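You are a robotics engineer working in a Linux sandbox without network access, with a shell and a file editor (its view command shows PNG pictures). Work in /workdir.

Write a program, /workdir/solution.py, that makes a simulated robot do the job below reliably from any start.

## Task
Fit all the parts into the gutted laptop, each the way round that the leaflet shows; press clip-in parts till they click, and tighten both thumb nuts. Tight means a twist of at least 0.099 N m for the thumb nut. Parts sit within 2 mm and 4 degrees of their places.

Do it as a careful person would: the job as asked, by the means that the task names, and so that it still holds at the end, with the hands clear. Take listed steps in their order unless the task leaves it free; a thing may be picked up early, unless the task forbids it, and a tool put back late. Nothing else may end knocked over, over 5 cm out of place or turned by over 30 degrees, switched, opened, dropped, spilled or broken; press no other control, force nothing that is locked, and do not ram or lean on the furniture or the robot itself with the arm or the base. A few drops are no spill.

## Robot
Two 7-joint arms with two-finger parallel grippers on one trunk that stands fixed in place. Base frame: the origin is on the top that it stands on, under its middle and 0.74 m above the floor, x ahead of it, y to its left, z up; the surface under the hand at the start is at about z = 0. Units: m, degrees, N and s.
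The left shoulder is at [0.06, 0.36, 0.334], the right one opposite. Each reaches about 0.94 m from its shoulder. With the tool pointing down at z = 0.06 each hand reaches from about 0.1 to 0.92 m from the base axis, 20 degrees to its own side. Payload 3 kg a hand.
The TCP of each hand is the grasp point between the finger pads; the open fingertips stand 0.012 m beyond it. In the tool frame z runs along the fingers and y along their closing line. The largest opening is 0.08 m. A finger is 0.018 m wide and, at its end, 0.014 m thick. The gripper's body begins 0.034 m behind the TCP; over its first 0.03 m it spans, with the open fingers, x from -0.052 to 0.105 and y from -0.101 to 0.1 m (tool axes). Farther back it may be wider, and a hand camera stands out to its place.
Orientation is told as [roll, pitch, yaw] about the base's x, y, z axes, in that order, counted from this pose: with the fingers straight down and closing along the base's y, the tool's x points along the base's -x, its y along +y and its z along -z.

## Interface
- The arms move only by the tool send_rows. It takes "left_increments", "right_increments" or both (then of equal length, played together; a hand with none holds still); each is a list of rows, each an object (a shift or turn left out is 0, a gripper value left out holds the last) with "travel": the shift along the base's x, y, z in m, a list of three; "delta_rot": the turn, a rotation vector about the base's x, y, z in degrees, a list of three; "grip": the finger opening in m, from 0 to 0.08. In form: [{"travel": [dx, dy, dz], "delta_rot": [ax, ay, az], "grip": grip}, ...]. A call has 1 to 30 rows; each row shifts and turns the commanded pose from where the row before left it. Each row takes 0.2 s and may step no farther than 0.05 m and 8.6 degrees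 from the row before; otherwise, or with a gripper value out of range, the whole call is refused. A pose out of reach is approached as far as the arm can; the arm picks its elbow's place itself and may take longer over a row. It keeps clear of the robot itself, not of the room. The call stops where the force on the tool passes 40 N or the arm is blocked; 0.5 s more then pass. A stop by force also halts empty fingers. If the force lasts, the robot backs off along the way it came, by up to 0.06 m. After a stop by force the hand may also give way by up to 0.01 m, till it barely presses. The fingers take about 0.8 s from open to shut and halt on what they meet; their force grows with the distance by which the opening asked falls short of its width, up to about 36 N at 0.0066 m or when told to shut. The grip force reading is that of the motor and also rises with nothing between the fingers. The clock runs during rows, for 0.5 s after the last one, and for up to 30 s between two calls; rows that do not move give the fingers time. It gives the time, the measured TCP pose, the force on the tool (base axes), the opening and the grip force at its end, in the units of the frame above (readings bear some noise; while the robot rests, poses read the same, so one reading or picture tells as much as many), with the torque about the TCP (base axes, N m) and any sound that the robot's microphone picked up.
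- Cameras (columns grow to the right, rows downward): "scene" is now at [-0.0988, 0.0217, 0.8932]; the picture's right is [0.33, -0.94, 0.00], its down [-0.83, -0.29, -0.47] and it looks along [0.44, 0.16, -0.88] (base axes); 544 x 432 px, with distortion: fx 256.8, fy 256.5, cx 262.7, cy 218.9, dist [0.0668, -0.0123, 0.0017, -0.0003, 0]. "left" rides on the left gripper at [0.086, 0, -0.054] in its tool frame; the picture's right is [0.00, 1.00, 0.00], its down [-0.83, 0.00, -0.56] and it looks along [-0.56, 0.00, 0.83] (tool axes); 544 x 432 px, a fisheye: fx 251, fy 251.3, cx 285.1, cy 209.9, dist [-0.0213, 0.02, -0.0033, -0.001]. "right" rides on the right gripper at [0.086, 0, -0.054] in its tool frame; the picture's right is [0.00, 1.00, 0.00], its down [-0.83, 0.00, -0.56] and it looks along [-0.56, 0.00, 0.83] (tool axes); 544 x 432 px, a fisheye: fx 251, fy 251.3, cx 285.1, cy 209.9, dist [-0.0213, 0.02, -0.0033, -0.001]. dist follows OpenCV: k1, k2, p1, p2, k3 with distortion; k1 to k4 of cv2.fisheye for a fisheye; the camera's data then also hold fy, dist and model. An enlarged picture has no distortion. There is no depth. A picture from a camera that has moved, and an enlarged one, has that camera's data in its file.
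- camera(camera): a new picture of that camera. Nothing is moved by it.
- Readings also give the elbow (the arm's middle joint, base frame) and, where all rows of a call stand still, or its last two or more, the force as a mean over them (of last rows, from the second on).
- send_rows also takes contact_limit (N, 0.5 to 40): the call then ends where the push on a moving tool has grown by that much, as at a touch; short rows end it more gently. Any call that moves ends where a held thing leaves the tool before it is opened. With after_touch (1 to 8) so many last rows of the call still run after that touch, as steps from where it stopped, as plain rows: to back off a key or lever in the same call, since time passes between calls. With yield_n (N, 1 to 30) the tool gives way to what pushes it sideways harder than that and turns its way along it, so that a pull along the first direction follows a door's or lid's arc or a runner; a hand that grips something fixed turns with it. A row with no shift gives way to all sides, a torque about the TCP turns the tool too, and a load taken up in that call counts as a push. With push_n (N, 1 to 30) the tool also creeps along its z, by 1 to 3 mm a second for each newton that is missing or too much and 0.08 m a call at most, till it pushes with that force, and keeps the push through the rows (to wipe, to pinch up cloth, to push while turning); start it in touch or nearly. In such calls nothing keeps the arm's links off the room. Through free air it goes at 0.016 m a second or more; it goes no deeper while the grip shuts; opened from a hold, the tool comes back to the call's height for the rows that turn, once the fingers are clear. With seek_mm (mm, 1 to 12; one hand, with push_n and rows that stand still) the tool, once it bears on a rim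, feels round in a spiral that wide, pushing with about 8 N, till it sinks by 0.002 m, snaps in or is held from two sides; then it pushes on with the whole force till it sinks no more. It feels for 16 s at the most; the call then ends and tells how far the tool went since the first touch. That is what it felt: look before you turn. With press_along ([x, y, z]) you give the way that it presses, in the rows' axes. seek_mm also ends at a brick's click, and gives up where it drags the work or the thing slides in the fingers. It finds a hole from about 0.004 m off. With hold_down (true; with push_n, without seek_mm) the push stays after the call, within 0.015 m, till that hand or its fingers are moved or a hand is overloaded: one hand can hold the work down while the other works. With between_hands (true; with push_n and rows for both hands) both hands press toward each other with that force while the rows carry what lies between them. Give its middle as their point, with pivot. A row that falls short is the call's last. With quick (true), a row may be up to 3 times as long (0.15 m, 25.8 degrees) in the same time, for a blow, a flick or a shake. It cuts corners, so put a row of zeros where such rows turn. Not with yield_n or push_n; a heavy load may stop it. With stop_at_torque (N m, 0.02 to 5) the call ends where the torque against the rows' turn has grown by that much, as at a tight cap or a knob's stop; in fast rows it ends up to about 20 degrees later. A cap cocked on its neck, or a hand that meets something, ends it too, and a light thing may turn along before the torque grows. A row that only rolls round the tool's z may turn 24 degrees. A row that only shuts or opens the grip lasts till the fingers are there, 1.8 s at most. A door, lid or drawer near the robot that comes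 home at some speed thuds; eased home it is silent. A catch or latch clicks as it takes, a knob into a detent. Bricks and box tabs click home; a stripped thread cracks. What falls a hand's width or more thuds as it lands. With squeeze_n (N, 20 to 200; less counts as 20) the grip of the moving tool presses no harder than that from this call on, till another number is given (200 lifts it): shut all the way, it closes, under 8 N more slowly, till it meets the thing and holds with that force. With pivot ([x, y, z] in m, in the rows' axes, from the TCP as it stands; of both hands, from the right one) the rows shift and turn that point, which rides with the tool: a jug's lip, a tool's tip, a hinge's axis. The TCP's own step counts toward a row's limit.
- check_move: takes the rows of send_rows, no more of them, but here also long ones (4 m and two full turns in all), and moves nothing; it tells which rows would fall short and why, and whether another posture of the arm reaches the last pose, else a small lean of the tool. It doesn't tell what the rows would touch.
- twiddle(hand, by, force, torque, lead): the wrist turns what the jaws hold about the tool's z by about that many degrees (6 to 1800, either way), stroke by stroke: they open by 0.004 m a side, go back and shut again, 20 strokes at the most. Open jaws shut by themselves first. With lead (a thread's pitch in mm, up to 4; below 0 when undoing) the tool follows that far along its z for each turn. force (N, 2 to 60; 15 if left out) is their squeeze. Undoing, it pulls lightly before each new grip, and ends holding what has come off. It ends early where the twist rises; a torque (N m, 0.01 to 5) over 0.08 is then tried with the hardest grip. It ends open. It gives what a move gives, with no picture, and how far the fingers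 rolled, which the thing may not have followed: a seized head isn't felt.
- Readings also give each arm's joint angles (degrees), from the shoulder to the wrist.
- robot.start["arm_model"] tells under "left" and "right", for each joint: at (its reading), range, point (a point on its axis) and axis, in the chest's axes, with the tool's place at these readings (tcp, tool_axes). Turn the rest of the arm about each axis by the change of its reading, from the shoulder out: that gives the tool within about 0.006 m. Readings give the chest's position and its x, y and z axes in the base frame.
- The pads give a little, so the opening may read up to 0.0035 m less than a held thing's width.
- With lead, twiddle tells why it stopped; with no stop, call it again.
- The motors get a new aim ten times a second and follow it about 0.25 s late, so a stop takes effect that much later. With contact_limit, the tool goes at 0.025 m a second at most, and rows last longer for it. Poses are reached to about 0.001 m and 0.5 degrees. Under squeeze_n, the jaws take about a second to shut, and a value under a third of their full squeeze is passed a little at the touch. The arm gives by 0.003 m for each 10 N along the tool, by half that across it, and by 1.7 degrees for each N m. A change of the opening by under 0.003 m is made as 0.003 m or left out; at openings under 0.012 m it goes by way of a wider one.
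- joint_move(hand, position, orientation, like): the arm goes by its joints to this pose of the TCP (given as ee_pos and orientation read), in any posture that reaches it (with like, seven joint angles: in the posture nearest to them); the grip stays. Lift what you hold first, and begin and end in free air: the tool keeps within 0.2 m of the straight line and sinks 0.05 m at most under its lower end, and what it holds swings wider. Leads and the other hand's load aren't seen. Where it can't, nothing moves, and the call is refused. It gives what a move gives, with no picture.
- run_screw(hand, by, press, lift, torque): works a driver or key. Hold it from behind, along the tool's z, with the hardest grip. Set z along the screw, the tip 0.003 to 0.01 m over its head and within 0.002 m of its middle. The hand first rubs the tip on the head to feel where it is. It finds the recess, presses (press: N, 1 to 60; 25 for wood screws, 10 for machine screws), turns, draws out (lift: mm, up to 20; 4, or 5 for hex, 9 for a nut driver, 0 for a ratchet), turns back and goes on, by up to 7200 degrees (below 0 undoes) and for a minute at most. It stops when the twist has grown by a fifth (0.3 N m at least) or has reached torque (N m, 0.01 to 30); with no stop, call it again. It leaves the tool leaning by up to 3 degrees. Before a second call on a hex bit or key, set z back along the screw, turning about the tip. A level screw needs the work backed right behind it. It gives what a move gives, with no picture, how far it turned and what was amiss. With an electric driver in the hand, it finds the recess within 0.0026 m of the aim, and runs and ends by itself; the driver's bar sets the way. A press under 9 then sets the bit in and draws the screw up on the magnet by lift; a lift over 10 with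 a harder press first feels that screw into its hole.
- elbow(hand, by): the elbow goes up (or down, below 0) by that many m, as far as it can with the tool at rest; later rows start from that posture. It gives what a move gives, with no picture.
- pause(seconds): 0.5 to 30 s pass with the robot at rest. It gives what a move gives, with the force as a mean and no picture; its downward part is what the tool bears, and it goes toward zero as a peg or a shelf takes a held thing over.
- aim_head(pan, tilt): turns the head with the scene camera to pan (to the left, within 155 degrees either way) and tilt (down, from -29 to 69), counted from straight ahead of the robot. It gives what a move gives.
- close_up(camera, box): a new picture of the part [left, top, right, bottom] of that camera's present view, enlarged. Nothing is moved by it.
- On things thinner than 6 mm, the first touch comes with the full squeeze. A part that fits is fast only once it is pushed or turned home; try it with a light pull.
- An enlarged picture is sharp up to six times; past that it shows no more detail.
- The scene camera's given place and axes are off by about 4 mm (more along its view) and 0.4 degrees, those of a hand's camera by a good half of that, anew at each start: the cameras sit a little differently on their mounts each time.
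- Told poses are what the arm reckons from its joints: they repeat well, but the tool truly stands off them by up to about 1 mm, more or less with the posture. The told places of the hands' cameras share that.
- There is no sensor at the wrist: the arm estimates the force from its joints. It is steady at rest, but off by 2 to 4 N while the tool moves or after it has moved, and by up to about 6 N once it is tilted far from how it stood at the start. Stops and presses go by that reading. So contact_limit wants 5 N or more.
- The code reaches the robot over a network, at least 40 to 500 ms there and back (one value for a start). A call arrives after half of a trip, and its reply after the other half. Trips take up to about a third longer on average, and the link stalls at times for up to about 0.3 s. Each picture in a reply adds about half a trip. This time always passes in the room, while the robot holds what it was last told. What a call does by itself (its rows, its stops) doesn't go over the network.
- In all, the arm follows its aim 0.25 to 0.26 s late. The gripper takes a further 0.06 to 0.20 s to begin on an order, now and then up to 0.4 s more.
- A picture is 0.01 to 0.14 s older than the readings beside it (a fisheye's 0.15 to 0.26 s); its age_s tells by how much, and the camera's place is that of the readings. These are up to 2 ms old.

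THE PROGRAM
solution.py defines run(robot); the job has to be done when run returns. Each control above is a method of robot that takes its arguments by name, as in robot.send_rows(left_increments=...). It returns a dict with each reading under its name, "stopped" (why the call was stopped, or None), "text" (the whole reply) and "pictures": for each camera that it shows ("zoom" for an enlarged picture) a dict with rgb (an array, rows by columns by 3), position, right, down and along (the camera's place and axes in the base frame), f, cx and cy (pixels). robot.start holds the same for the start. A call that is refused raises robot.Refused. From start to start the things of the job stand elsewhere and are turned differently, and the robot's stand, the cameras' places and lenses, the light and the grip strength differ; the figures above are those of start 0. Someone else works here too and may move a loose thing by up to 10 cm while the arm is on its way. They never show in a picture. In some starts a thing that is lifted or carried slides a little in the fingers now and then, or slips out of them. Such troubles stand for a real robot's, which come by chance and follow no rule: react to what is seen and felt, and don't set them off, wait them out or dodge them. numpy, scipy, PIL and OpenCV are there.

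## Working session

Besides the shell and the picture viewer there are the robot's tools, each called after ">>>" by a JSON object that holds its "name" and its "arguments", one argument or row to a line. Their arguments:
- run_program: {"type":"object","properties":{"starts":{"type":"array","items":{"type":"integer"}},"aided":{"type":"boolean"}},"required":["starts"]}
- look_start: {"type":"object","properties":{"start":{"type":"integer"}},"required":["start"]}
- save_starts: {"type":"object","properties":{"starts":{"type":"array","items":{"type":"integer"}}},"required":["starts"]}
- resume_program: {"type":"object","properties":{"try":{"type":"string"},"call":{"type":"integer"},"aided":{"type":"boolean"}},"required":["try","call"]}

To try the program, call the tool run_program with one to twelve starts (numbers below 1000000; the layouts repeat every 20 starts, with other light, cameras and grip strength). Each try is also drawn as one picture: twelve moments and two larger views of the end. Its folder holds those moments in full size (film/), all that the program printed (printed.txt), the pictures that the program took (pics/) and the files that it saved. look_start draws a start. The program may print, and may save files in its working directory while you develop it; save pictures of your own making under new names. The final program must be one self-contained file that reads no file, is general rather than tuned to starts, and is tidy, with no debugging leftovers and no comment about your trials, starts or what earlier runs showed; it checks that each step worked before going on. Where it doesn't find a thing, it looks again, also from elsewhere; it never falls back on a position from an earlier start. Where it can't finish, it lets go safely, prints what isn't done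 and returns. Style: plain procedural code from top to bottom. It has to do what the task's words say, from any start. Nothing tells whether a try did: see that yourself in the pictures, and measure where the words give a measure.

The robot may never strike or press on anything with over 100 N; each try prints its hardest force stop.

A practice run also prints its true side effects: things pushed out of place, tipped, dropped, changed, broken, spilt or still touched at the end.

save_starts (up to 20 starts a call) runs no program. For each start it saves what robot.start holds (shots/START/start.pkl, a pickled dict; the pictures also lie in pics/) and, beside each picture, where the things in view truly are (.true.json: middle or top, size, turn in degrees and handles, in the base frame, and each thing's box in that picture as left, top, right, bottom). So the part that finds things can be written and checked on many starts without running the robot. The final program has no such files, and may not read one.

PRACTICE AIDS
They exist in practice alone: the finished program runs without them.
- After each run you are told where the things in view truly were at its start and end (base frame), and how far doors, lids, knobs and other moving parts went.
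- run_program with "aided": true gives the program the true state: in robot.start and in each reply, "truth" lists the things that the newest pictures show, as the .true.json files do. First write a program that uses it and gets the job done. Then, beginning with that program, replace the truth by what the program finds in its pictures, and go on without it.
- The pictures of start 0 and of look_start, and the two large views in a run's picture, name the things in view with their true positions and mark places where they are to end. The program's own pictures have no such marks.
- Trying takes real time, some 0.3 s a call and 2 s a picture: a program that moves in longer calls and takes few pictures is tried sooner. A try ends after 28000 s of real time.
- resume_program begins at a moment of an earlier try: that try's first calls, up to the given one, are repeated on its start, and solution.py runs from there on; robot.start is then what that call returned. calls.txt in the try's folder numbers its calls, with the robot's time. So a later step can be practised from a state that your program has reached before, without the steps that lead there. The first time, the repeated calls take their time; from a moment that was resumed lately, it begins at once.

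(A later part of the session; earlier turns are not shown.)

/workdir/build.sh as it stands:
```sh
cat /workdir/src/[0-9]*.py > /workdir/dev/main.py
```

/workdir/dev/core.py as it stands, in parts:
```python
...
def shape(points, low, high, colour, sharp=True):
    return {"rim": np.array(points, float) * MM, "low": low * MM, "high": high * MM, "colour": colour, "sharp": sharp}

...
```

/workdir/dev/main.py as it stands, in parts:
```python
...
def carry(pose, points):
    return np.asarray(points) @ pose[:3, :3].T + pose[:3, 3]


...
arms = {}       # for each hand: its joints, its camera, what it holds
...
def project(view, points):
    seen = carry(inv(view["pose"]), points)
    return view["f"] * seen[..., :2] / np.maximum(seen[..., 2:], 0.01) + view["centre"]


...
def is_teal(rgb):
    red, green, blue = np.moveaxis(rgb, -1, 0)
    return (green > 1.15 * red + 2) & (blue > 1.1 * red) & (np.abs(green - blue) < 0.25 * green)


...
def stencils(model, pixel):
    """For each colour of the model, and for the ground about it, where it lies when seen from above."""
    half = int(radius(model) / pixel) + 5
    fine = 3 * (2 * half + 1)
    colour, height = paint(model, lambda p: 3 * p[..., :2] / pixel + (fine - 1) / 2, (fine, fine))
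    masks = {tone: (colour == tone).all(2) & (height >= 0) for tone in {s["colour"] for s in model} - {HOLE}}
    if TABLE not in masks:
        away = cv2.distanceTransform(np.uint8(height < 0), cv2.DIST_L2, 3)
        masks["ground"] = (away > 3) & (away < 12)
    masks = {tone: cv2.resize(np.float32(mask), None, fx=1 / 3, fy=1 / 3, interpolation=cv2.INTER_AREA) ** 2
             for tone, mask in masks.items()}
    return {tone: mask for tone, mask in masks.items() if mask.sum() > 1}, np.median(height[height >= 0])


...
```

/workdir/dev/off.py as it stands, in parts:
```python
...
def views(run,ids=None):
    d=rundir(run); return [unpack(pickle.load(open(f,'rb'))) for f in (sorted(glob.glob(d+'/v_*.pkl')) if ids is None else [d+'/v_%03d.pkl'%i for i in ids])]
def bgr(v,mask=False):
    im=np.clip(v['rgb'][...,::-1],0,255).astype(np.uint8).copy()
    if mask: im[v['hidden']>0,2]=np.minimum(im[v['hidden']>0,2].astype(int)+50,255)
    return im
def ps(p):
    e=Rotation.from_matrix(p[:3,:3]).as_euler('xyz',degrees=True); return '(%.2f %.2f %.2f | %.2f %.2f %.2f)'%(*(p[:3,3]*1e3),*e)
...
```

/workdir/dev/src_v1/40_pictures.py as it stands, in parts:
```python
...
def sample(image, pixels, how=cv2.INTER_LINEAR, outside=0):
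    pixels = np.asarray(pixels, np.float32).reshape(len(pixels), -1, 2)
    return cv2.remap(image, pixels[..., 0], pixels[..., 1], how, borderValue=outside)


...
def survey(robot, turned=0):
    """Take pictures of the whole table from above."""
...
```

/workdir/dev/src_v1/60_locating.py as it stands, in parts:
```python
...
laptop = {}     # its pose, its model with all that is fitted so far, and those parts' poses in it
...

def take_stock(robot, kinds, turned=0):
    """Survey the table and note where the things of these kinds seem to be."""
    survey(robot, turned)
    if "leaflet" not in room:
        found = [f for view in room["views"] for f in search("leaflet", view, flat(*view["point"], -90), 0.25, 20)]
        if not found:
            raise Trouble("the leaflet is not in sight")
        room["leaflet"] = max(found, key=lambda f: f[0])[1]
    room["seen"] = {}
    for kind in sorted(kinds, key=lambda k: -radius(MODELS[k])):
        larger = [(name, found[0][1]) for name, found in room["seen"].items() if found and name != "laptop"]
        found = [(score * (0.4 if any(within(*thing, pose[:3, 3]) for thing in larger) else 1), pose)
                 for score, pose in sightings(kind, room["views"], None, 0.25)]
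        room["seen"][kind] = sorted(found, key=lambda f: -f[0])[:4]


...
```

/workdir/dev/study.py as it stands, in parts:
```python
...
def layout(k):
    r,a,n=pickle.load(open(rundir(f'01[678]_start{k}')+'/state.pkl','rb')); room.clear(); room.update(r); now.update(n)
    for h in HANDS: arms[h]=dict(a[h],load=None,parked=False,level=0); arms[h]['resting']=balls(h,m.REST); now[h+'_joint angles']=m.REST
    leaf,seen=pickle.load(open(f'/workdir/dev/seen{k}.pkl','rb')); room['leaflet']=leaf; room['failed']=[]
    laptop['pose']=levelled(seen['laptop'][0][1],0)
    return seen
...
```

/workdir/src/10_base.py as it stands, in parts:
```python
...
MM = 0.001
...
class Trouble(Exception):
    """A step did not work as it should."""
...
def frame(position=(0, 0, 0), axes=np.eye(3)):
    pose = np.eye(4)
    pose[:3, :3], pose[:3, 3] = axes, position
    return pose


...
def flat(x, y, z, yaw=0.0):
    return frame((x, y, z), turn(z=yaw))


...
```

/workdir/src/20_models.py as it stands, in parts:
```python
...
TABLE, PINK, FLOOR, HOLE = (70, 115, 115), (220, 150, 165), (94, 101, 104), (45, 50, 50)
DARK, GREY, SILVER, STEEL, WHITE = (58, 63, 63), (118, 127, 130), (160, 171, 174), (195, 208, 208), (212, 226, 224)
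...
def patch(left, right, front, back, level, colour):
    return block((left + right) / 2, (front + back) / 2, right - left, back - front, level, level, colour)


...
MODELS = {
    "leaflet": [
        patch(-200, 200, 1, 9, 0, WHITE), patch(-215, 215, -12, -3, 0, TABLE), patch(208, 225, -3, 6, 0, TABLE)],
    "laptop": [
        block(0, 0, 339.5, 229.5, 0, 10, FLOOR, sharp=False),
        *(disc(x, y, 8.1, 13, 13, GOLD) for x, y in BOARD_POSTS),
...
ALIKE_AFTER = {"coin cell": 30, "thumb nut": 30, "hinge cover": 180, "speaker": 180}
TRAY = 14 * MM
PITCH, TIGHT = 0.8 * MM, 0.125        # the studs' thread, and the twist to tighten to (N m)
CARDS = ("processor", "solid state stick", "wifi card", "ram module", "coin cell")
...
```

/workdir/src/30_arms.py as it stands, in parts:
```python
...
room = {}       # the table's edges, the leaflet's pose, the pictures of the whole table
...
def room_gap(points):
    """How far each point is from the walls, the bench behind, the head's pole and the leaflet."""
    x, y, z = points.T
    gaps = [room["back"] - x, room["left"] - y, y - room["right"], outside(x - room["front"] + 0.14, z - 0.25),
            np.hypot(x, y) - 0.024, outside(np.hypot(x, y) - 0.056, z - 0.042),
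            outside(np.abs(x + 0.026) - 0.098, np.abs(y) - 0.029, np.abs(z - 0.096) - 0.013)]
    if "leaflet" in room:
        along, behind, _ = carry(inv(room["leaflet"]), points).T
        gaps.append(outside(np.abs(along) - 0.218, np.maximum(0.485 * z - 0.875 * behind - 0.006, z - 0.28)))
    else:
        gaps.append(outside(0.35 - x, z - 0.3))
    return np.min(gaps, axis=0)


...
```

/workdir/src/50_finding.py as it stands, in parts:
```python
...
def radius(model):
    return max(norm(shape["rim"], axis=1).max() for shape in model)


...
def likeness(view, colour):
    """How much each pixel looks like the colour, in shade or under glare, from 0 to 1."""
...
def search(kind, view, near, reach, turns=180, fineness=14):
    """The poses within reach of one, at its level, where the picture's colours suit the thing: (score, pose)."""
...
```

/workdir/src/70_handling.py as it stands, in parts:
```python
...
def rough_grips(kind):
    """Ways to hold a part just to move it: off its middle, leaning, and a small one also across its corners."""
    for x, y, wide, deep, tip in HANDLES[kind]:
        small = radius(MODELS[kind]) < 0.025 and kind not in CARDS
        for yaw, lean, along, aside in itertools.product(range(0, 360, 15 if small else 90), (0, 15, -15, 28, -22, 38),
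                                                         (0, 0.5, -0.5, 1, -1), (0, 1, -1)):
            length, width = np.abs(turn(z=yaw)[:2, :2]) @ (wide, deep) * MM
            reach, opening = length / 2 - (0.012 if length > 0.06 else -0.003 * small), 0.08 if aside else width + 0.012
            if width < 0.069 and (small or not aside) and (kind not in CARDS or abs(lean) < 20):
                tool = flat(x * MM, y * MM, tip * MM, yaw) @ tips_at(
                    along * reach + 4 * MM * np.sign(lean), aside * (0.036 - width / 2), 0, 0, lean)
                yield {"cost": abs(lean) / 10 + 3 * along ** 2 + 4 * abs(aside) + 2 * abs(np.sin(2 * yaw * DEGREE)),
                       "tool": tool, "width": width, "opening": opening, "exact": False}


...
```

```bash
cd /workdir/dev; cat > show_case.py <<'EOF'
from study import *
ims=[]
for k,pt in eval(sys.argv[1]):
    seen=layout(k); V=views(f'01[678]_start{k}'); pt=np.array([*pt,0.])
    V=[v for v in V if (project(v,pt)>30).all() and (project(v,pt)<np.array(v['rgb'].shape[1::-1])-30).all()]
    V.sort(key=lambda v:norm(v['pose'][:2,3]-pt[:2]))
    for v in V[:int(sys.argv[2])]:
        im=bgr(v); L=room['leaflet']
        for a,b in (((-.218,0,0),(.218,0,0)),((.218,0,0),(.218,.25,0)),((-.218,0,0),(-.218,.25,0)),((.218,0,0),(.218,.145,.262)),((-.218,0,0),(-.218,.145,.262))):
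            p=project(v,carry(L,[a,b])).astype(int); cv2.line(im,tuple(p[0]),tuple(p[1]),(0,0,255),1)
        c=project(v,pt).astype(int); h=170; x0=np.clip(c[0]-h,0,im.shape[1]-2*h); y0=np.clip(c[1]-h,0,im.shape[0]-2*h)
        im=im[y0:y0+2*h,x0:x0+2*h].copy(); cv2.putText(im,str(k),(5,20),0,.7,(0,255,255),2); ims.append(im)
while len(ims)%4: ims.append(0*ims[0])
cv2.imwrite('/workdir/pics/case.png',np.vstack([np.hstack(ims[i:i+4]) for i in range(0,len(ims),4)]))
EOF
python show_case.py '[(4,(.547,.113)),(9,(.613,.471)),(12,(.631,-.024)),(16,(.519,.203)),(14,(.691,.17)),(3,(.6,.25))]' 2
```

```text
(no output)
```

View /workdir/pics/case.png

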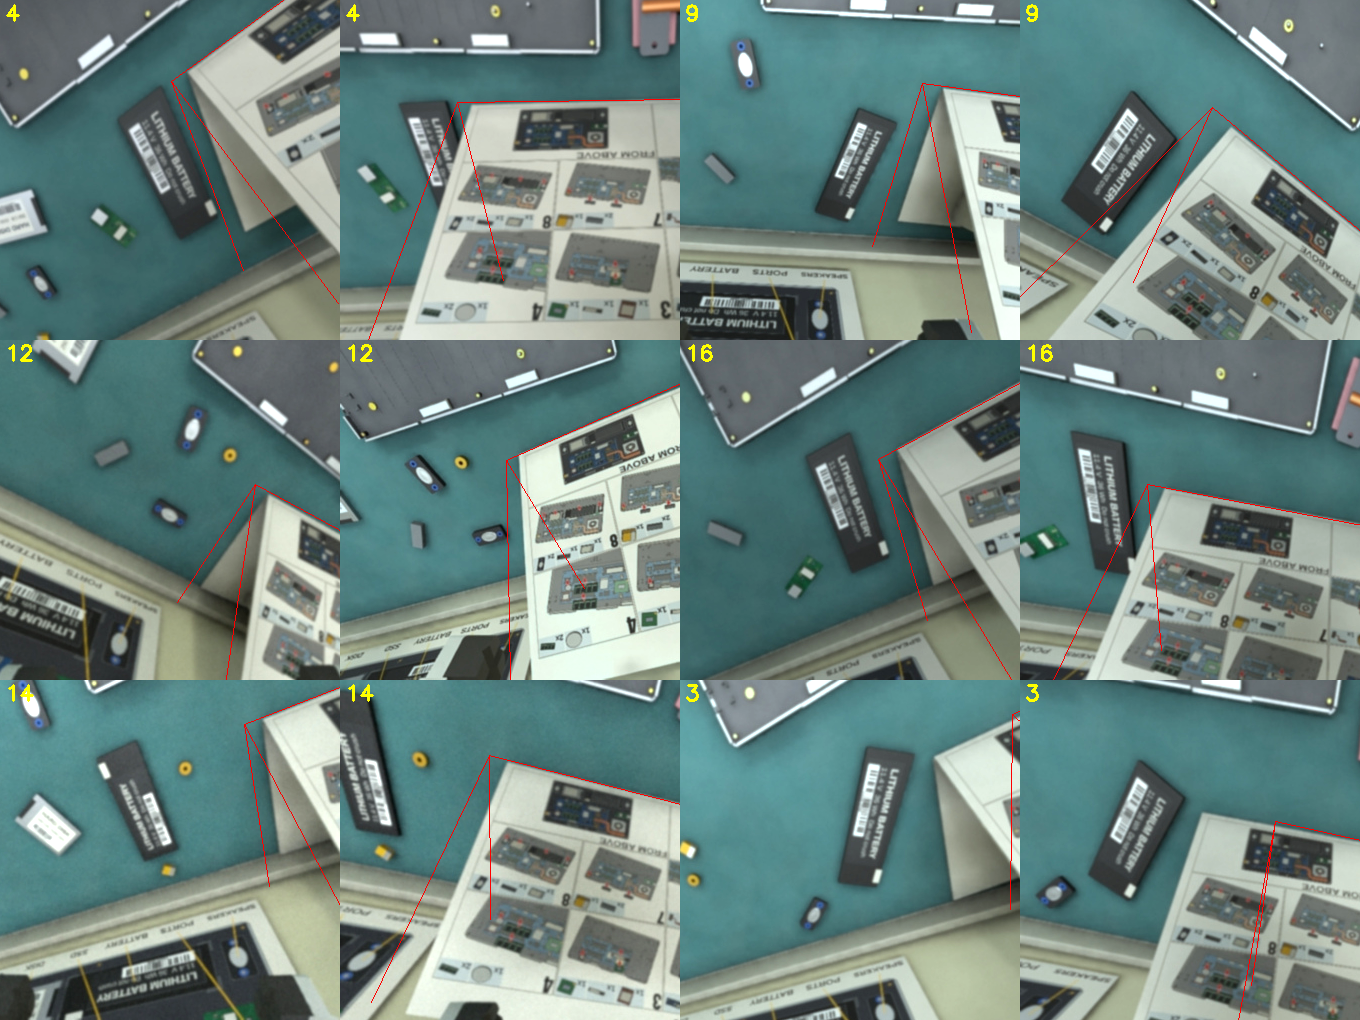

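```bash
cd /workdir; python - <<'EOF'
exec(open('/workdir/dev/ed.py').read()) if __import__('os').path.exists('/workdir/dev/ed.py') else None
open('/workdir/dev/ed.py','w').write('''def sub(path, old, new, count=1):
    path='/workdir/src/'+path; s=open(path).read(); assert s.count(old)>=1, (path, old); open(path,'w').write(s.replace(old,new,count))
def between(path, start, end, new):
    path='/workdir/src/'+path; s=open(path).read(); a=s.index(start); b=s.index(end,a) if end else len(s); open(path,'w').write(s[:a]+new+s[b:])
A,P,F,L,H,R,M,B='30_arms.py','40_pictures.py','50_finding.py','60_locating.py','70_handling.py','90_run.py','20_models.py','10_base.py'
''')
exec(open('/workdir/dev/ed.py').read())
between(L,'def take_stock(','    room["seen"] = {}','''def find_leaflet():
    """Find the leaflet's foot against the table, and then where along that line its sheet stands."""
    found = [f for view in room["views"] for f in search("leaflet", view, flat(*view["point"], -90), 0.25, 20)]
    if not found:
        raise Trouble("the leaflet is not in sight")
    foot = max(found, key=lambda f: f[0])[1]
    along, up = np.meshgrid(np.arange(-0.45, 0.45, MM), np.arange(4 * MM, 20 * MM, 2 * MM))
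    strip, votes, count = carry(foot, np.dstack([along, 0.485 * up, 0.875 * up])), 0, 0.1
    for view in room["views"]:
        pixels = project(view, strip)
        shown = sample(1 - view["hidden"], pixels, cv2.INTER_NEAREST)
        votes = votes + (shown * sample(likeness(view, WHITE) - likeness(view, TABLE), pixels / 2)).sum(0)
        count = count + shown.sum(0)
    sheet = np.ones(int(LEAFLET / MM))
    room["leaflet"] = foot @ frame((along[0, np.convolve(votes / count, sheet, "same").argmax()], 0, 0))


def take_stock(robot, kinds, turned=0):
    """Survey the table and note where the things of these kinds seem to be."""
    survey(robot, turned)
    if "leaflet" not in room:
        find_leaflet()
''')
sub(M,'TRAY = 14 * MM\n','TRAY, LEAFLET = 14 * MM, 0.423        # the height of the cards on their tray, the width of the leaflet\n')
sub(A,'np.abs(along) - 0.218','np.abs(along) - LEAFLET / 2 - 2 * MM')
sub(H,'small = radius(MODELS[kind]) < 0.025','small = radius(MODELS[kind]) < 0.03')
EOF
sh build.sh; cd dev; cat > releaf.py <<'EOF'
from study import *
for k in range(20):
    seen=layout(k); old=room['leaflet']; V=views(f'01[678]_start{k}')
    for v in V: v['maps']={}
    room['views']=V; find_leaflet(); print(k,ps(room['leaflet']),ps(inv(old)@room['leaflet']),ps(inv(laptop['pose'])@room['leaflet']))
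    pickle.dump((room['leaflet'],seen),open(f'seen{k}.pkl','wb'))
EOF
python releaf.py; sed -i 's/\.218/.2115/g' show_case.py;  python show_case.py '[(4,(.547,.113)),(9,(.613,.471)),(12,(.631,-.024)),(3,(.6,.25)),(1,(.065,.028)),(13,(-.034,.077)),(15,(-.062,.09)),(12,(.3,0))]' 1
```

```text
0 (511.19 496.94 0.00 | 0.00 0.00 -92.50) (-14.03 3.72 0.00 | 0.00 0.00 0.00) (-174.73 187.04 0.00 | 0.00 0.00 -6.94)
1 (469.15 406.24 0.00 | 0.00 0.00 -87.50) (-17.38 -2.10 0.00 | 0.00 0.00 -0.00) (-261.72 155.39 0.00 | 0.00 0.00 5.91)
2 (524.29 430.91 0.00 | 0.00 0.00 -90.00) (-14.29 0.00 0.00 | 0.00 0.00 0.00) (-213.47 214.28 0.00 | 0.00 0.00 -1.66)
3 (332.38 310.92 0.00 | 0.00 0.00 -70.00) (348.81 -190.73 0.00 | 0.00 0.00 17.50) (-1.15 20.24 0.00 | 0.00 0.00 13.57)
4 (481.51 382.47 0.00 | 0.00 0.00 -92.50) (-10.66 -1.24 0.00 | 0.00 0.00 0.00) (-230.45 156.71 0.00 | 0.00 0.00 1.14)
5 (515.81 564.76 0.00 | 0.00 0.00 -87.50) (-15.28 0.19 0.00 | 0.00 0.00 -0.00) (-260.39 156.41 0.00 | 0.00 0.00 2.06)
6 (515.37 458.90 0.00 | 0.00 0.00 -85.00) (-12.54 0.75 0.00 | 0.00 0.00 -0.00) (-261.61 187.69 0.00 | 0.00 0.00 4.66)
7 (654.00 1249.83 0.00 | 0.00 0.00 -90.00) (-617.71 141.43 0.00 | 0.00 0.00 0.00) (-839.26 319.13 0.00 | 0.00 0.00 0.33)
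8 (476.86 425.54 0.00 | 0.00 0.00 -90.00) (-10.00 4.29 0.00 | 0.00 0.00 0.00) (-216.19 182.18 0.00 | 0.00 0.00 -0.58)
9 (697.14 1151.14 0.00 | 0.00 0.00 -90.00) (-400.27 175.56 0.00 | 0.00 0.00 2.50) (-628.21 399.35 0.00 | 0.00 0.00 -1.69)
10 (446.86 314.86 0.00 | 0.00 0.00 -90.00) (-16.57 4.29 0.00 | 0.00 0.00 0.00) (-265.83 160.90 0.00 | 0.00 0.00 -0.23)
11 (506.33 510.67 0.00 | 0.00 0.00 -87.50) (-16.28 0.19 0.00 | 0.00 0.00 -0.00) (-200.24 166.77 0.00 | 0.00 0.00 2.35)
12 (-91.43 -1169.66 0.00 | 0.00 0.00 -90.00) (1386.27 -728.16 0.00 | 0.00 0.00 -5.00) (1250.79 -405.46 0.00 | 0.00 0.00 1.34)
13 (704.86 -227.97 0.00 | 0.00 0.00 -90.00) (757.91 261.43 0.00 | 0.00 0.00 0.00) (483.43 421.49 0.00 | 0.00 0.00 -0.04)
14 (532.57 545.89 0.00 | 0.00 0.00 -90.00) (-14.29 0.00 0.00 | 0.00 0.00 0.00) (-221.79 212.12 0.00 | 0.00 0.00 -1.14)
15 (426.29 426.09 0.00 | 0.00 0.00 -90.00) (-43.00 2.29 0.00 | 0.00 0.00 0.00) (-227.51 139.92 0.00 | 0.00 0.00 1.19)
16 (484.57 948.29 0.00 | 0.00 0.00 -90.00) (-475.71 4.29 0.00 | 0.00 0.00 0.00) (-674.74 198.64 0.00 | 0.00 0.00 0.45)
17 (206.57 378.09 0.00 | 0.00 0.00 -90.00) (240.89 -322.86 0.00 | 0.00 0.00 0.00) (39.53 -117.74 0.00 | 0.00 0.00 -0.37)
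18 (449.85 565.73 0.00 | 0.00 0.00 -97.50) (-3.09 -2.00 0.00 | 0.00 0.00 -0.00) (-303.88 166.78 0.00 | 0.00 0.00 -7.53)
19 (532.57 525.26 0.00 | 0.00 0.00 -90.00) (-10.29 0.00 0.00 | 0.00 0.00 0.00) (-195.84 227.84 0.00 | 0.00 0.00 -3.82)
```

View /workdir/pics/case.png

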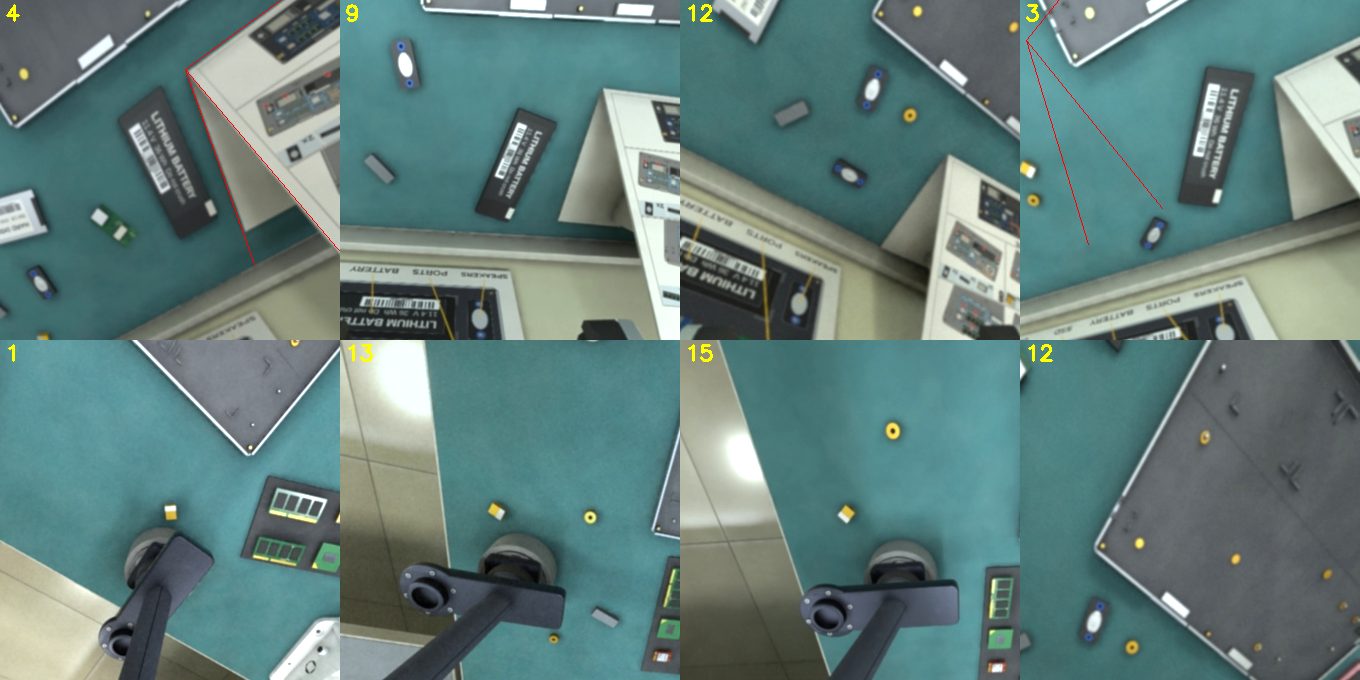

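```bash
cd /workdir; python - <<'EOF'
exec(open('/workdir/dev/ed.py').read())
between(L,'def find_leaflet(','def take_stock(','''def find_leaflet():
    """Find the leaflet's foot: a strip of white paper, as long as the sheet is wide, with bare table before it."""
    found = []
    for yaw in range(-110, -69):
        axes = flat(room["back"] - 0.26, (room["left"] + room["right"]) / 2, 0, yaw)
        ground = carry(axes, np.dstack(np.meshgrid(np.arange(-1, 1, 0.003), np.arange(-0.2, 0.2, 0.003), 0)))
        table, paper, count = 0, 0, 0.01
        for view in room["views"]:
            pixels = project(view, ground)
            shown = sample(1 - view["hidden"], pixels, cv2.INTER_NEAREST) * (ground[..., 0] < room["back"] - 0.05)
            table = np.maximum(table, shown * sample(likeness(view, TABLE), pixels / 2))
            paper, count = paper + shown * sample(likeness(view, WHITE), pixels / 2), count + shown
        strip = int(LEAFLET / 0.003), 3
        score = cv2.blur(table, strip)[:-3] * cv2.blur(paper / count * (1 - table), strip)[3:]
        row, column = np.unravel_index(score.argmax(), score.shape)
        found.append((score.max(), flat(*ground[row + 2, column], yaw)))
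    score, foot = max(found, key=lambda f: f[0])
    if score < 0.15:
        raise Trouble("the leaflet is not in sight")
    room["leaflet"] = foot
    return score


''')
sub(M,'''    "leaflet": [
        patch(-200, 200, 1, 9, 0, WHITE), patch(-215, 215, -12, -3, 0, TABLE), patch(208, 225, -3, 6, 0, TABLE)],
''','')
sub(F,'''    if TABLE not in masks:
        away = cv2.distanceTransform(np.uint8(height < 0), cv2.DIST_L2, 3)
        masks["ground"] = (away > 3) & (away < 12)
''','''    away = cv2.distanceTransform(np.uint8(height < 0), cv2.DIST_L2, 3)
    masks["ground"] = (away > 3) & (away < 12)
''')
EOF
sh build.sh; cd dev; sed -i 's/find_leaflet(); print(k,ps(room\[.leaflet.\]),ps(inv(old)@room\[.leaflet.\]),/t=time.time(); s=find_leaflet(); print(k,"%.2f %.1fs"%(s,time.time()-t),ps(room["leaflet"]),/' releaf.py; python releaf.py;  python show_case.py '[(4,(.547,.113)),(9,(.613,.471)),(12,(.631,-.024)),(3,(.6,.25)),(7,(.5,.4)),(13,(.45,.3)),(15,(.45,.2)),(17,(.5,.4))]' 1
```

```text
0 0.61 1.9s (511.51 497.75 0.00 | 0.00 0.00 -92.00) (-175.51 187.43 0.00 | 0.00 0.00 -6.44)
1 0.60 1.9s (474.44 407.38 0.00 | 0.00 0.00 -87.00) (-263.17 160.60 0.00 | 0.00 0.00 6.41)
2 0.62 1.9s (525.00 431.00 0.00 | 0.00 0.00 -90.00) (-213.54 215.00 0.00 | 0.00 0.00 -1.66)Traceback (most recent call last):
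  File "/workdir/dev/releaf.py", line 5, in <module>
    room['views']=V; t=time.time(); s=find_leaflet(); print(k,"%.2f %.1fs"%(s,time.time()-t),ps(room["leaflet"]),ps(inv(laptop['pose'])@room['leaflet']))
                                      ~~~~~~~~~~~~^^
  File "/workdir/dev/main.py", line 938, in find_leaflet
    raise Trouble("the leaflet is not in sight")
main.Trouble: the leaflet is not in sight
```

View /workdir/pics/case.png

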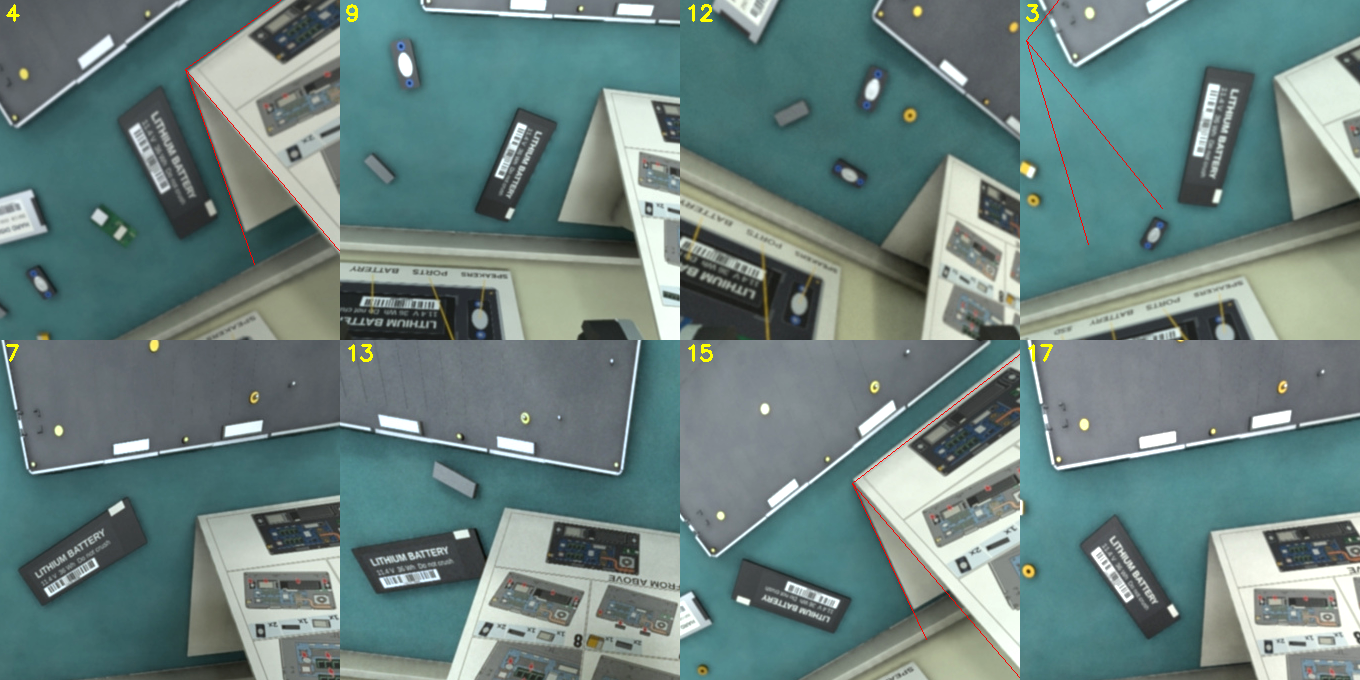

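```bash
cd /workdir; python - <<'EOF'
exec(open('/workdir/dev/ed.py').read())
sub(L,'''    found = []
    for yaw in range(-110, -69):''','''    found, bright = [], [np.float32(view["rgb"] @ arms[view["hand"]]["gain"] > 3 * 135) for view in room["views"]]
    for yaw in range(-110, -69):''')
sub(L,'''        for view in room["views"]:
            pixels = project(view, ground)''','''        for view, light in zip(room["views"], bright):
            pixels = project(view, ground)''')
sub(L,'sample(likeness(view, WHITE), pixels / 2), count','sample(light, pixels), count')
sub(L,'a strip of white paper','a strip of light paper')
EOF
sh build.sh; cd dev; python releaf.py;  python show_case.py '[(4,(.547,.113)),(9,(.613,.471)),(12,(.631,-.024)),(3,(.6,.25)),(7,(.5,.4)),(13,(.45,.3)),(15,(.45,.2)),(17,(.5,.4))]' 1
```

```text
0 0.66 2.1s (511.51 497.75 0.00 | 0.00 0.00 -92.00) (-175.51 187.43 0.00 | 0.00 0.00 -6.44)
1 0.64 2.1s (474.44 407.38 0.00 | 0.00 0.00 -87.00) (-263.17 160.60 0.00 | 0.00 0.00 6.41)
2 0.82 2.2s (525.00 431.00 0.00 | 0.00 0.00 -90.00) (-213.54 215.00 0.00 | 0.00 0.00 -1.66)
3 0.30 2.2s (223.97 725.96 0.00 | 0.00 0.00 -85.00) (-425.72 -41.03 0.00 | 0.00 0.00 -1.43)
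4 0.65 2.1s (485.68 383.67 0.00 | 0.00 0.00 -92.00) (-231.92 160.80 0.00 | 0.00 0.00 1.64)
5 0.77 2.1s (518.23 567.92 0.00 | 0.00 0.00 -88.00) (-263.53 158.86 0.00 | 0.00 0.00 1.56)
6 0.65 2.0s (516.29 460.07 0.00 | 0.00 0.00 -87.00) (-262.77 188.62 0.00 | 0.00 0.00 2.66)
7 0.25 2.0s (229.30 815.24 0.00 | 0.00 0.00 -86.00) (-402.23 -103.06 0.00 | 0.00 0.00 4.33)
8 0.37 2.1s (477.00 427.00 0.00 | 0.00 0.00 -90.00) (-217.65 182.34 0.00 | 0.00 0.00 -0.58)
9 0.24 2.1s (375.99 327.84 0.00 | 0.00 0.00 -70.00) (185.25 54.02 0.00 | 0.00 0.00 18.31)
10 0.36 2.1s (449.00 316.00 0.00 | 0.00 0.00 -90.00) (-266.96 163.04 0.00 | 0.00 0.00 -0.23)
11 0.73 2.0s (506.75 514.89 0.00 | 0.00 0.00 -89.00) (-204.45 167.20 0.00 | 0.00 0.00 0.85)
12 0.54 1.9s (518.58 291.57 0.00 | 0.00 0.00 -86.00) (-224.26 170.34 0.00 | 0.00 0.00 5.34)
13 0.29 2.1s (449.00 506.00 0.00 | 0.00 0.00 -90.00) (-250.72 166.16 0.00 | 0.00 0.00 -0.04)
14 0.86 2.1s (533.28 548.36 0.00 | 0.00 0.00 -89.00) (-224.24 212.88 0.00 | 0.00 0.00 -0.14)
15 0.65 2.0s (430.23 430.71 0.00 | 0.00 0.00 -91.00) (-232.21 143.76 0.00 | 0.00 0.00 0.19)
16 0.23 2.1s (249.70 672.60 0.00 | 0.00 0.00 -88.00) (-397.20 -34.03 0.00 | 0.00 0.00 2.45)
17 0.89 2.2s (531.44 634.97 0.00 | 0.00 0.00 -91.00) (-215.23 208.79 0.00 | 0.00 0.00 -1.37)
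18 0.69 2.1s (454.47 565.14 0.00 | 0.00 0.00 -97.00) (-303.29 171.39 0.00 | 0.00 0.00 -7.03)
19 0.73 2.0s (534.00 526.00 0.00 | 0.00 0.00 -90.00) (-196.49 229.31 0.00 | 0.00 0.00 -3.82)
```

View /workdir/pics/case.png

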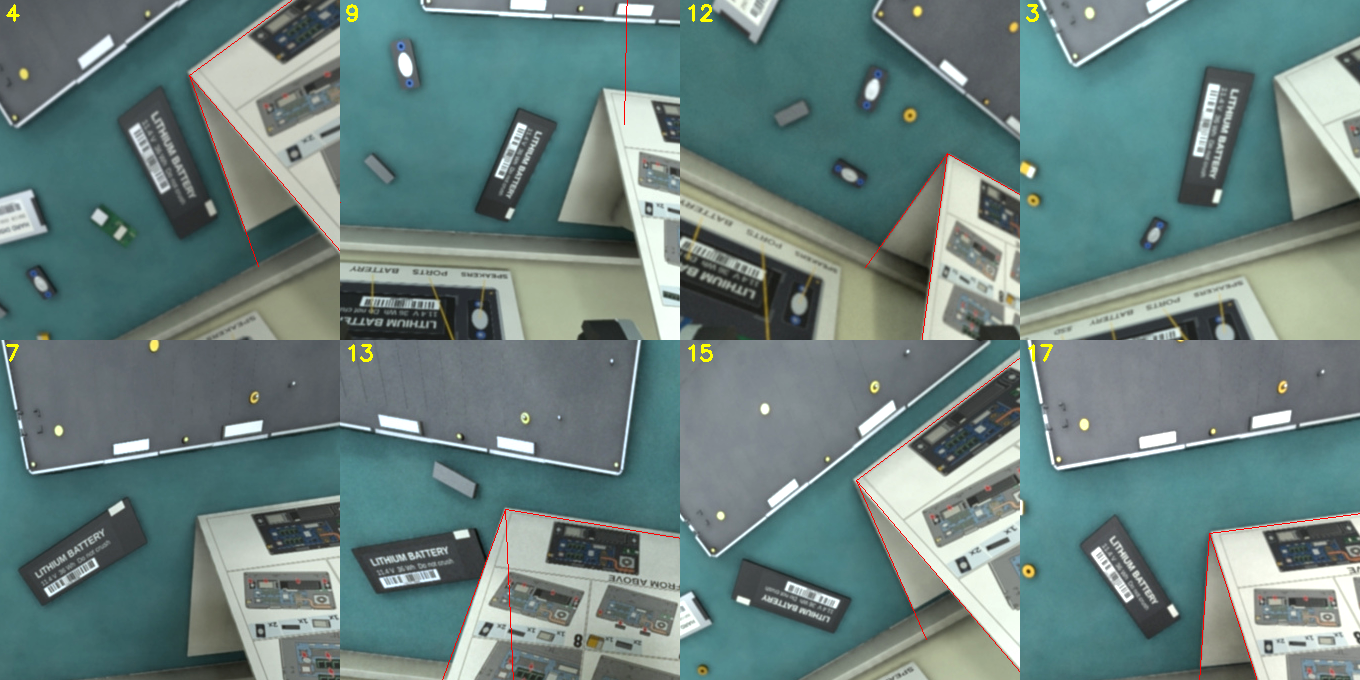

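```bash
cd /workdir/dev; cat > mos.py <<'EOF'
from study import *
out=[]
for k in (3,7,16):
    layout(k); V=views(f'01[678]_start{k}')
    axes = flat(room["back"] - 0.26, (room["left"] + room["right"]) / 2, 0, -90)
    ground = carry(axes, np.dstack(np.meshgrid(np.arange(-1, 0.2, 0.003), np.arange(-0.2, 0.2, 0.003), 0)))
    table, paper, count,rgb = 0, 0, 0.01,0
    for v in V:
        v['maps']={}; pixels = project(v, ground); shown = sample(1 - v["hidden"], pixels, cv2.INTER_NEAREST)
        table = np.maximum(table, shown * sample(likeness(v, TABLE), pixels / 2)); count=count+shown
        paper=paper+shown*sample(np.float32(v["rgb"] @ arms[v["hand"]]["gain"] > 3 * 135),pixels); rgb=rgb+shown[...,None]*sample(v['rgb']*arms[v['hand']]['gain'],pixels)
    g=lambda a:np.dstack([a*255]*3)
    out.append(np.hstack([rgb[...,::-1]/count[...,None],g(table),g(paper/count)])); print([arms[h]['gain'] for h in HANDS])
cv2.imwrite('/workdir/pics/case.png',np.clip(np.vstack(out),0,255))
EOF
python mos.py
```

```text
[array([1.0447761, 1.2105263, 1.2637362], dtype=float32), array([0.9859155, 1.0454545, 1.0747664], dtype=float32)]
[array([1.0294118, 1.1616162, 1.25     ], dtype=float32), array([0.9459459, 1.0747664, 1.185567 ], dtype=float32)]
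[array([0.9589041, 1.1057693, 1.15     ], dtype=float32), array([0.90909094, 0.9745763 , 0.9913793 ], dtype=float32)][ WARN:0@0.766] global loadsave.cpp:1063 imwrite_ Unsupported depth image for selected encoder is fallbacked to CV_8U.
```

View /workdir/pics/case.png

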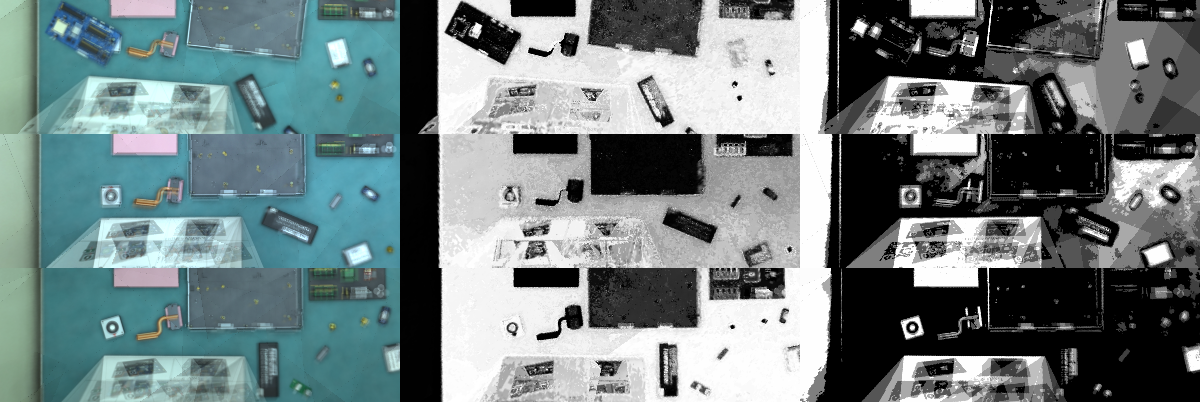

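```bash
cd /workdir/dev; cat > col.py <<'EOF'
from study import *
for k in range(20):
    layout(k); V=views(f'01[678]_start{k}'); s=''
    for h in HANDS:
        T=np.array([np.median(v['rgb'][is_teal(v['rgb'])],axis=0) for v in V if v['hand']==h])
        fl=[]
        for v in V:
            if v['hand']!=h: continue
            p=carry(laptop['pose'],np.dstack(np.meshgrid(np.arange(-.14,.14,.01),np.arange(-.09,.09,.01),.01)))
            px=project(v,p); sh=sample(1-v['hidden'],px,0)>0
            if sh.sum()>100: fl.append(np.median(sample(v['rgb'],px)[sh],axis=0))
        g=arms[h]['gain']
        s+=' | %s T %s r/g %.2f..%.2f b/g %.2f..%.2f floor*gain %s'%(h[0],np.median(T,0).round().astype(int),(T[:,0]/T[:,1]).min(),(T[:,0]/T[:,1]).max(),(T[:,2]/T[:,1]).min(),(T[:,2]/T[:,1]).max(),(np.median(fl,0)*g).round().astype(int) if fl else '')
    print(k,s)
EOF
python col.py
```

```text
0  | l T [ 74 123 124] r/g 0.60..0.61 b/g 1.00..1.03 floor*gain [125 140 152] | r T [ 72 118 118] r/g 0.60..0.61 b/g 0.99..1.00 floor*gain [ 82  94 101]
1  | l T [ 78 126 128] r/g 0.60..0.62 b/g 1.00..1.03 floor*gain [174 191 206] | r T [ 75 123 121] r/g 0.60..0.62 b/g 0.98..0.99 floor*gain [ 90 107 110]
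2  | l T [ 75 123 124] r/g 0.60..0.61 b/g 0.99..1.02 floor*gain [134 147 152] | r T [ 69 112 111] r/g 0.60..0.62 b/g 0.98..1.00 floor*gain [100 107 108]
3  | l T [ 71 118 118] r/g 0.59..0.61 b/g 1.00..1.02 floor*gain [110 139 150] | r T [ 69 115 114] r/g 0.60..0.61 b/g 0.99..1.00 floor*gain [81 91 97]
4  | l T [ 69 113 113] r/g 0.60..0.62 b/g 0.99..1.01 floor*gain [106 108 111] | r T [ 74 122 121] r/g 0.60..0.62 b/g 0.98..0.99 floor*gain [68 81 89]
5  | l T [ 73 122 122] r/g 0.59..0.60 b/g 1.00..1.03 floor*gain [123 142 148] | r T [ 69 114 114] r/g 0.60..0.61 b/g 0.99..1.00 floor*gain [74 84 85]
6  | l T [ 73 121 122] r/g 0.60..0.61 b/g 1.00..1.02 floor*gain [121 137 144] | r T [ 68 113 113] r/g 0.60..0.61 b/g 0.99..1.00 floor*gain [80 90 94]
7  | l T [ 72 119 119] r/g 0.60..0.61 b/g 0.99..1.02 floor*gain [101 122 137] | r T [ 66 109 109] r/g 0.60..0.61 b/g 0.99..1.00 floor*gain 
8  | l T [ 69 115 115] r/g 0.60..0.62 b/g 0.99..1.02 floor*gain [ 85  99 111] | r T [ 66 111 110] r/g 0.59..0.61 b/g 0.98..1.00 floor*gain [62 74 82]
9  | l T [ 78 131 134] r/g 0.59..0.60 b/g 0.99..1.03 floor*gain [121 147 161] | r T [ 62 102 102] r/g 0.60..0.61 b/g 0.99..1.00 floor*gain 
10  | l T [ 69 114 114] r/g 0.60..0.61 b/g 1.00..1.01 floor*gain [ 85 101 109] | r T [ 73 121 120] r/g 0.60..0.61 b/g 0.99..1.00 floor*gain [ 95 109 114]
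11  | l T [ 73 121 121] r/g 0.60..0.61 b/g 0.99..1.01 floor*gain [127 148 154] | r T [ 70 115 114] r/g 0.60..0.62 b/g 0.99..1.00 floor*gain [108 112 109]
12  | l T [ 71 115 115] r/g 0.60..0.62 b/g 1.00..1.01 floor*gain [ 93 115 122] | r T [ 81 133 131] r/g 0.60..0.61 b/g 0.98..0.99 floor*gain [109 126 132]
13  | l T [ 71 118 117] r/g 0.59..0.61 b/g 0.98..1.02 floor*gain [ 99 122 143] | r T [ 71 118 116] r/g 0.60..0.61 b/g 0.98..1.00 floor*gain [ 82  98 110]
14  | l T [ 78 129 128] r/g 0.60..0.61 b/g 0.99..1.01 floor*gain [151 167 173] | r T [ 68 114 112] r/g 0.60..0.60 b/g 0.99..0.99 floor*gain [ 90  98 100]
15  | l T [ 72 119 120] r/g 0.60..0.61 b/g 0.99..1.03 floor*gain [127 149 157] | r T [ 72 118 118] r/g 0.61..0.61 b/g 1.00..1.00 floor*gain [ 86  96 100]
16  | l T [ 65 109 109] r/g 0.59..0.62 b/g 0.99..1.01 floor*gain [ 91 113 122] | r T [ 69 114 113] r/g 0.60..0.62 b/g 0.99..1.00 floor*gain [75 85 89]
17  | l T [ 86 140 142] r/g 0.61..0.62 b/g 1.00..1.03 floor*gain [172 180 186] | r T [ 72 119 119] r/g 0.60..0.61 b/g 0.99..1.00 floor*gain 
18  | l T [ 76 125 124] r/g 0.59..0.61 b/g 0.98..1.02 floor*gain [130 151 158] | r T [ 72 118 118] r/g 0.60..0.63 b/g 0.99..1.00 floor*gain [83 92 95]
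19  | l T [ 68 114 115] r/g 0.59..0.61 b/g 1.00..1.02 floor*gain [106 119 126] | r T [ 68 111 111] r/g 0.60..0.62 b/g 0.99..1.00 floor*gain [73 80 83]
```

```bash
cd /workdir/dev; sed -i 's/load=None,parked=False,level=0)/load=None,parked=False,level=0,gain=np.ones(3,np.float32))/' study.py; python releaf.py; export OMP_NUM_THREADS=1 OPENBLAS_NUM_THREADS=1; python study2.py '[3,4,9,12,16]'
```

```text
0 0.74 2.0s (510.58 503.39 0.00 | 0.00 0.00 -93.00) (-181.20 186.93 0.00 | 0.00 0.00 -7.44)
1 0.70 2.1s (471.22 408.66 0.00 | 0.00 0.00 -88.00) (-264.25 157.31 0.00 | 0.00 0.00 5.41)
2 0.79 2.2s (525.00 431.00 0.00 | 0.00 0.00 -90.00) (-213.54 215.00 0.00 | 0.00 0.00 -1.66)
3 0.75 2.1s (514.32 575.24 0.00 | 0.00 0.00 -86.00) (-243.44 230.63 0.00 | 0.00 0.00 -2.43)
4 0.68 2.0s (485.68 383.67 0.00 | 0.00 0.00 -92.00) (-231.92 160.80 0.00 | 0.00 0.00 1.64)
5 0.76 2.0s (515.13 566.83 0.00 | 0.00 0.00 -89.00) (-262.46 155.75 0.00 | 0.00 0.00 0.56)
6 0.65 2.1s (516.29 460.07 0.00 | 0.00 0.00 -87.00) (-262.77 188.62 0.00 | 0.00 0.00 2.66)
7 0.71 2.1s (515.55 643.17 0.00 | 0.00 0.00 -91.00) (-231.82 184.17 0.00 | 0.00 0.00 -0.67)
8 0.73 2.1s (477.00 430.00 0.00 | 0.00 0.00 -90.00) (-220.65 182.37 0.00 | 0.00 0.00 -0.58)
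9 0.75 2.2s (509.34 776.60 0.00 | 0.00 0.00 -92.00) (-259.38 200.56 0.00 | 0.00 0.00 -3.69)
10 0.70 2.1s (446.00 316.00 0.00 | 0.00 0.00 -90.00) (-266.98 160.04 0.00 | 0.00 0.00 -0.23)
11 0.74 2.2s (506.75 514.89 0.00 | 0.00 0.00 -89.00) (-204.45 167.20 0.00 | 0.00 0.00 0.85)
12 0.66 2.0s (518.58 291.57 0.00 | 0.00 0.00 -86.00) (-224.26 170.34 0.00 | 0.00 0.00 5.34)
13 0.63 2.2s (449.00 509.00 0.00 | 0.00 0.00 -90.00) (-253.72 166.17 0.00 | 0.00 0.00 -0.04)
14 0.80 2.1s (533.28 548.36 0.00 | 0.00 0.00 -89.00) (-224.24 212.88 0.00 | 0.00 0.00 -0.14)
15 0.74 2.0s (428.00 429.00 0.00 | 0.00 0.00 -90.00) (-230.46 141.57 0.00 | 0.00 0.00 1.19)
16 0.79 2.1s (480.00 489.00 0.00 | 0.00 0.00 -90.00) (-215.43 197.71 0.00 | 0.00 0.00 0.45)
17 0.85 2.0s (531.49 637.97 0.00 | 0.00 0.00 -91.00) (-218.23 208.86 0.00 | 0.00 0.00 -1.37)
18 0.76 2.0s (451.49 565.50 0.00 | 0.00 0.00 -97.00) (-303.66 168.41 0.00 | 0.00 0.00 -7.03)
19 0.75 2.1s (534.00 526.00 0.00 | 0.00 0.00 -90.00) (-196.49 229.31 0.00 | 0.00 0.00 -3.82)
3 hinge cover (0.084 -0.047 -115) seat 0.2 direct inf None | fetch 5.9 left (8.78 8.78 16.65 | 180.00 22.00 45.00)  1s
3 battery (0.575 0.282 -26) seat 4.8 direct 7.9 left 1s
3 speaker (0.672 0.173 44) seat 6.1 direct inf None | fetch 1.9 left (-3.93 14.66 14.20 | 180.00 0.00 105.00)  0s
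4 charging jack (0.651 -0.182 57) seat 0.0 direct inf None | fetch 0.3 right (0.00 0.00 14.20 | 180.00 0.00 90.00)  0s
4 battery (0.547 0.113 -1) seat 0.1 direct 13.2 left | fetch 4.9 left (-66.59 0.00 16.10 | 180.00 15.00 180.00)  1s
9 thumb nut (0.083 0.496 141) seat 0.1 direct 7.1 left | fetch 4.9 left (0.00 1.41 16.10 | -180.00 15.00 -90.00)  9s
9 battery (0.613 0.471 -15) seat 3.1 direct inf None | NO FETCH 0s
9 speaker (0.367 -0.024 92) seat 5.9 direct 6.3 right 0s
12 main board (0.367 0.551 -81) seat 0.0 direct 7.2 left | fetch 0.5 left (-19.00 -0.00 16.70 | 180.00 0.00 -0.00)  0s
12 thumb nut NOT SEEN
12 charging jack (0.178 -0.274 -15) seat 0.0 direct inf None | fetch 2.4 left (0.00 0.41 16.65 | 180.00 22.00 90.00)  1s
16 main board (0.137 0.577 76) seat 0.1 direct 6.3 left | fetch 3.0 left (-19.00 -0.00 16.70 | 180.00 0.00 -90.00)  1s
16 battery (0.519 0.203 -1) seat 7.2 direct inf None | fetch 2.6 left (-32.59 0.00 16.10 | 180.00 15.00 180.00)  1s
16 speaker (0.357 -0.143 106) seat 6.8 direct 7.0 left 0s
```

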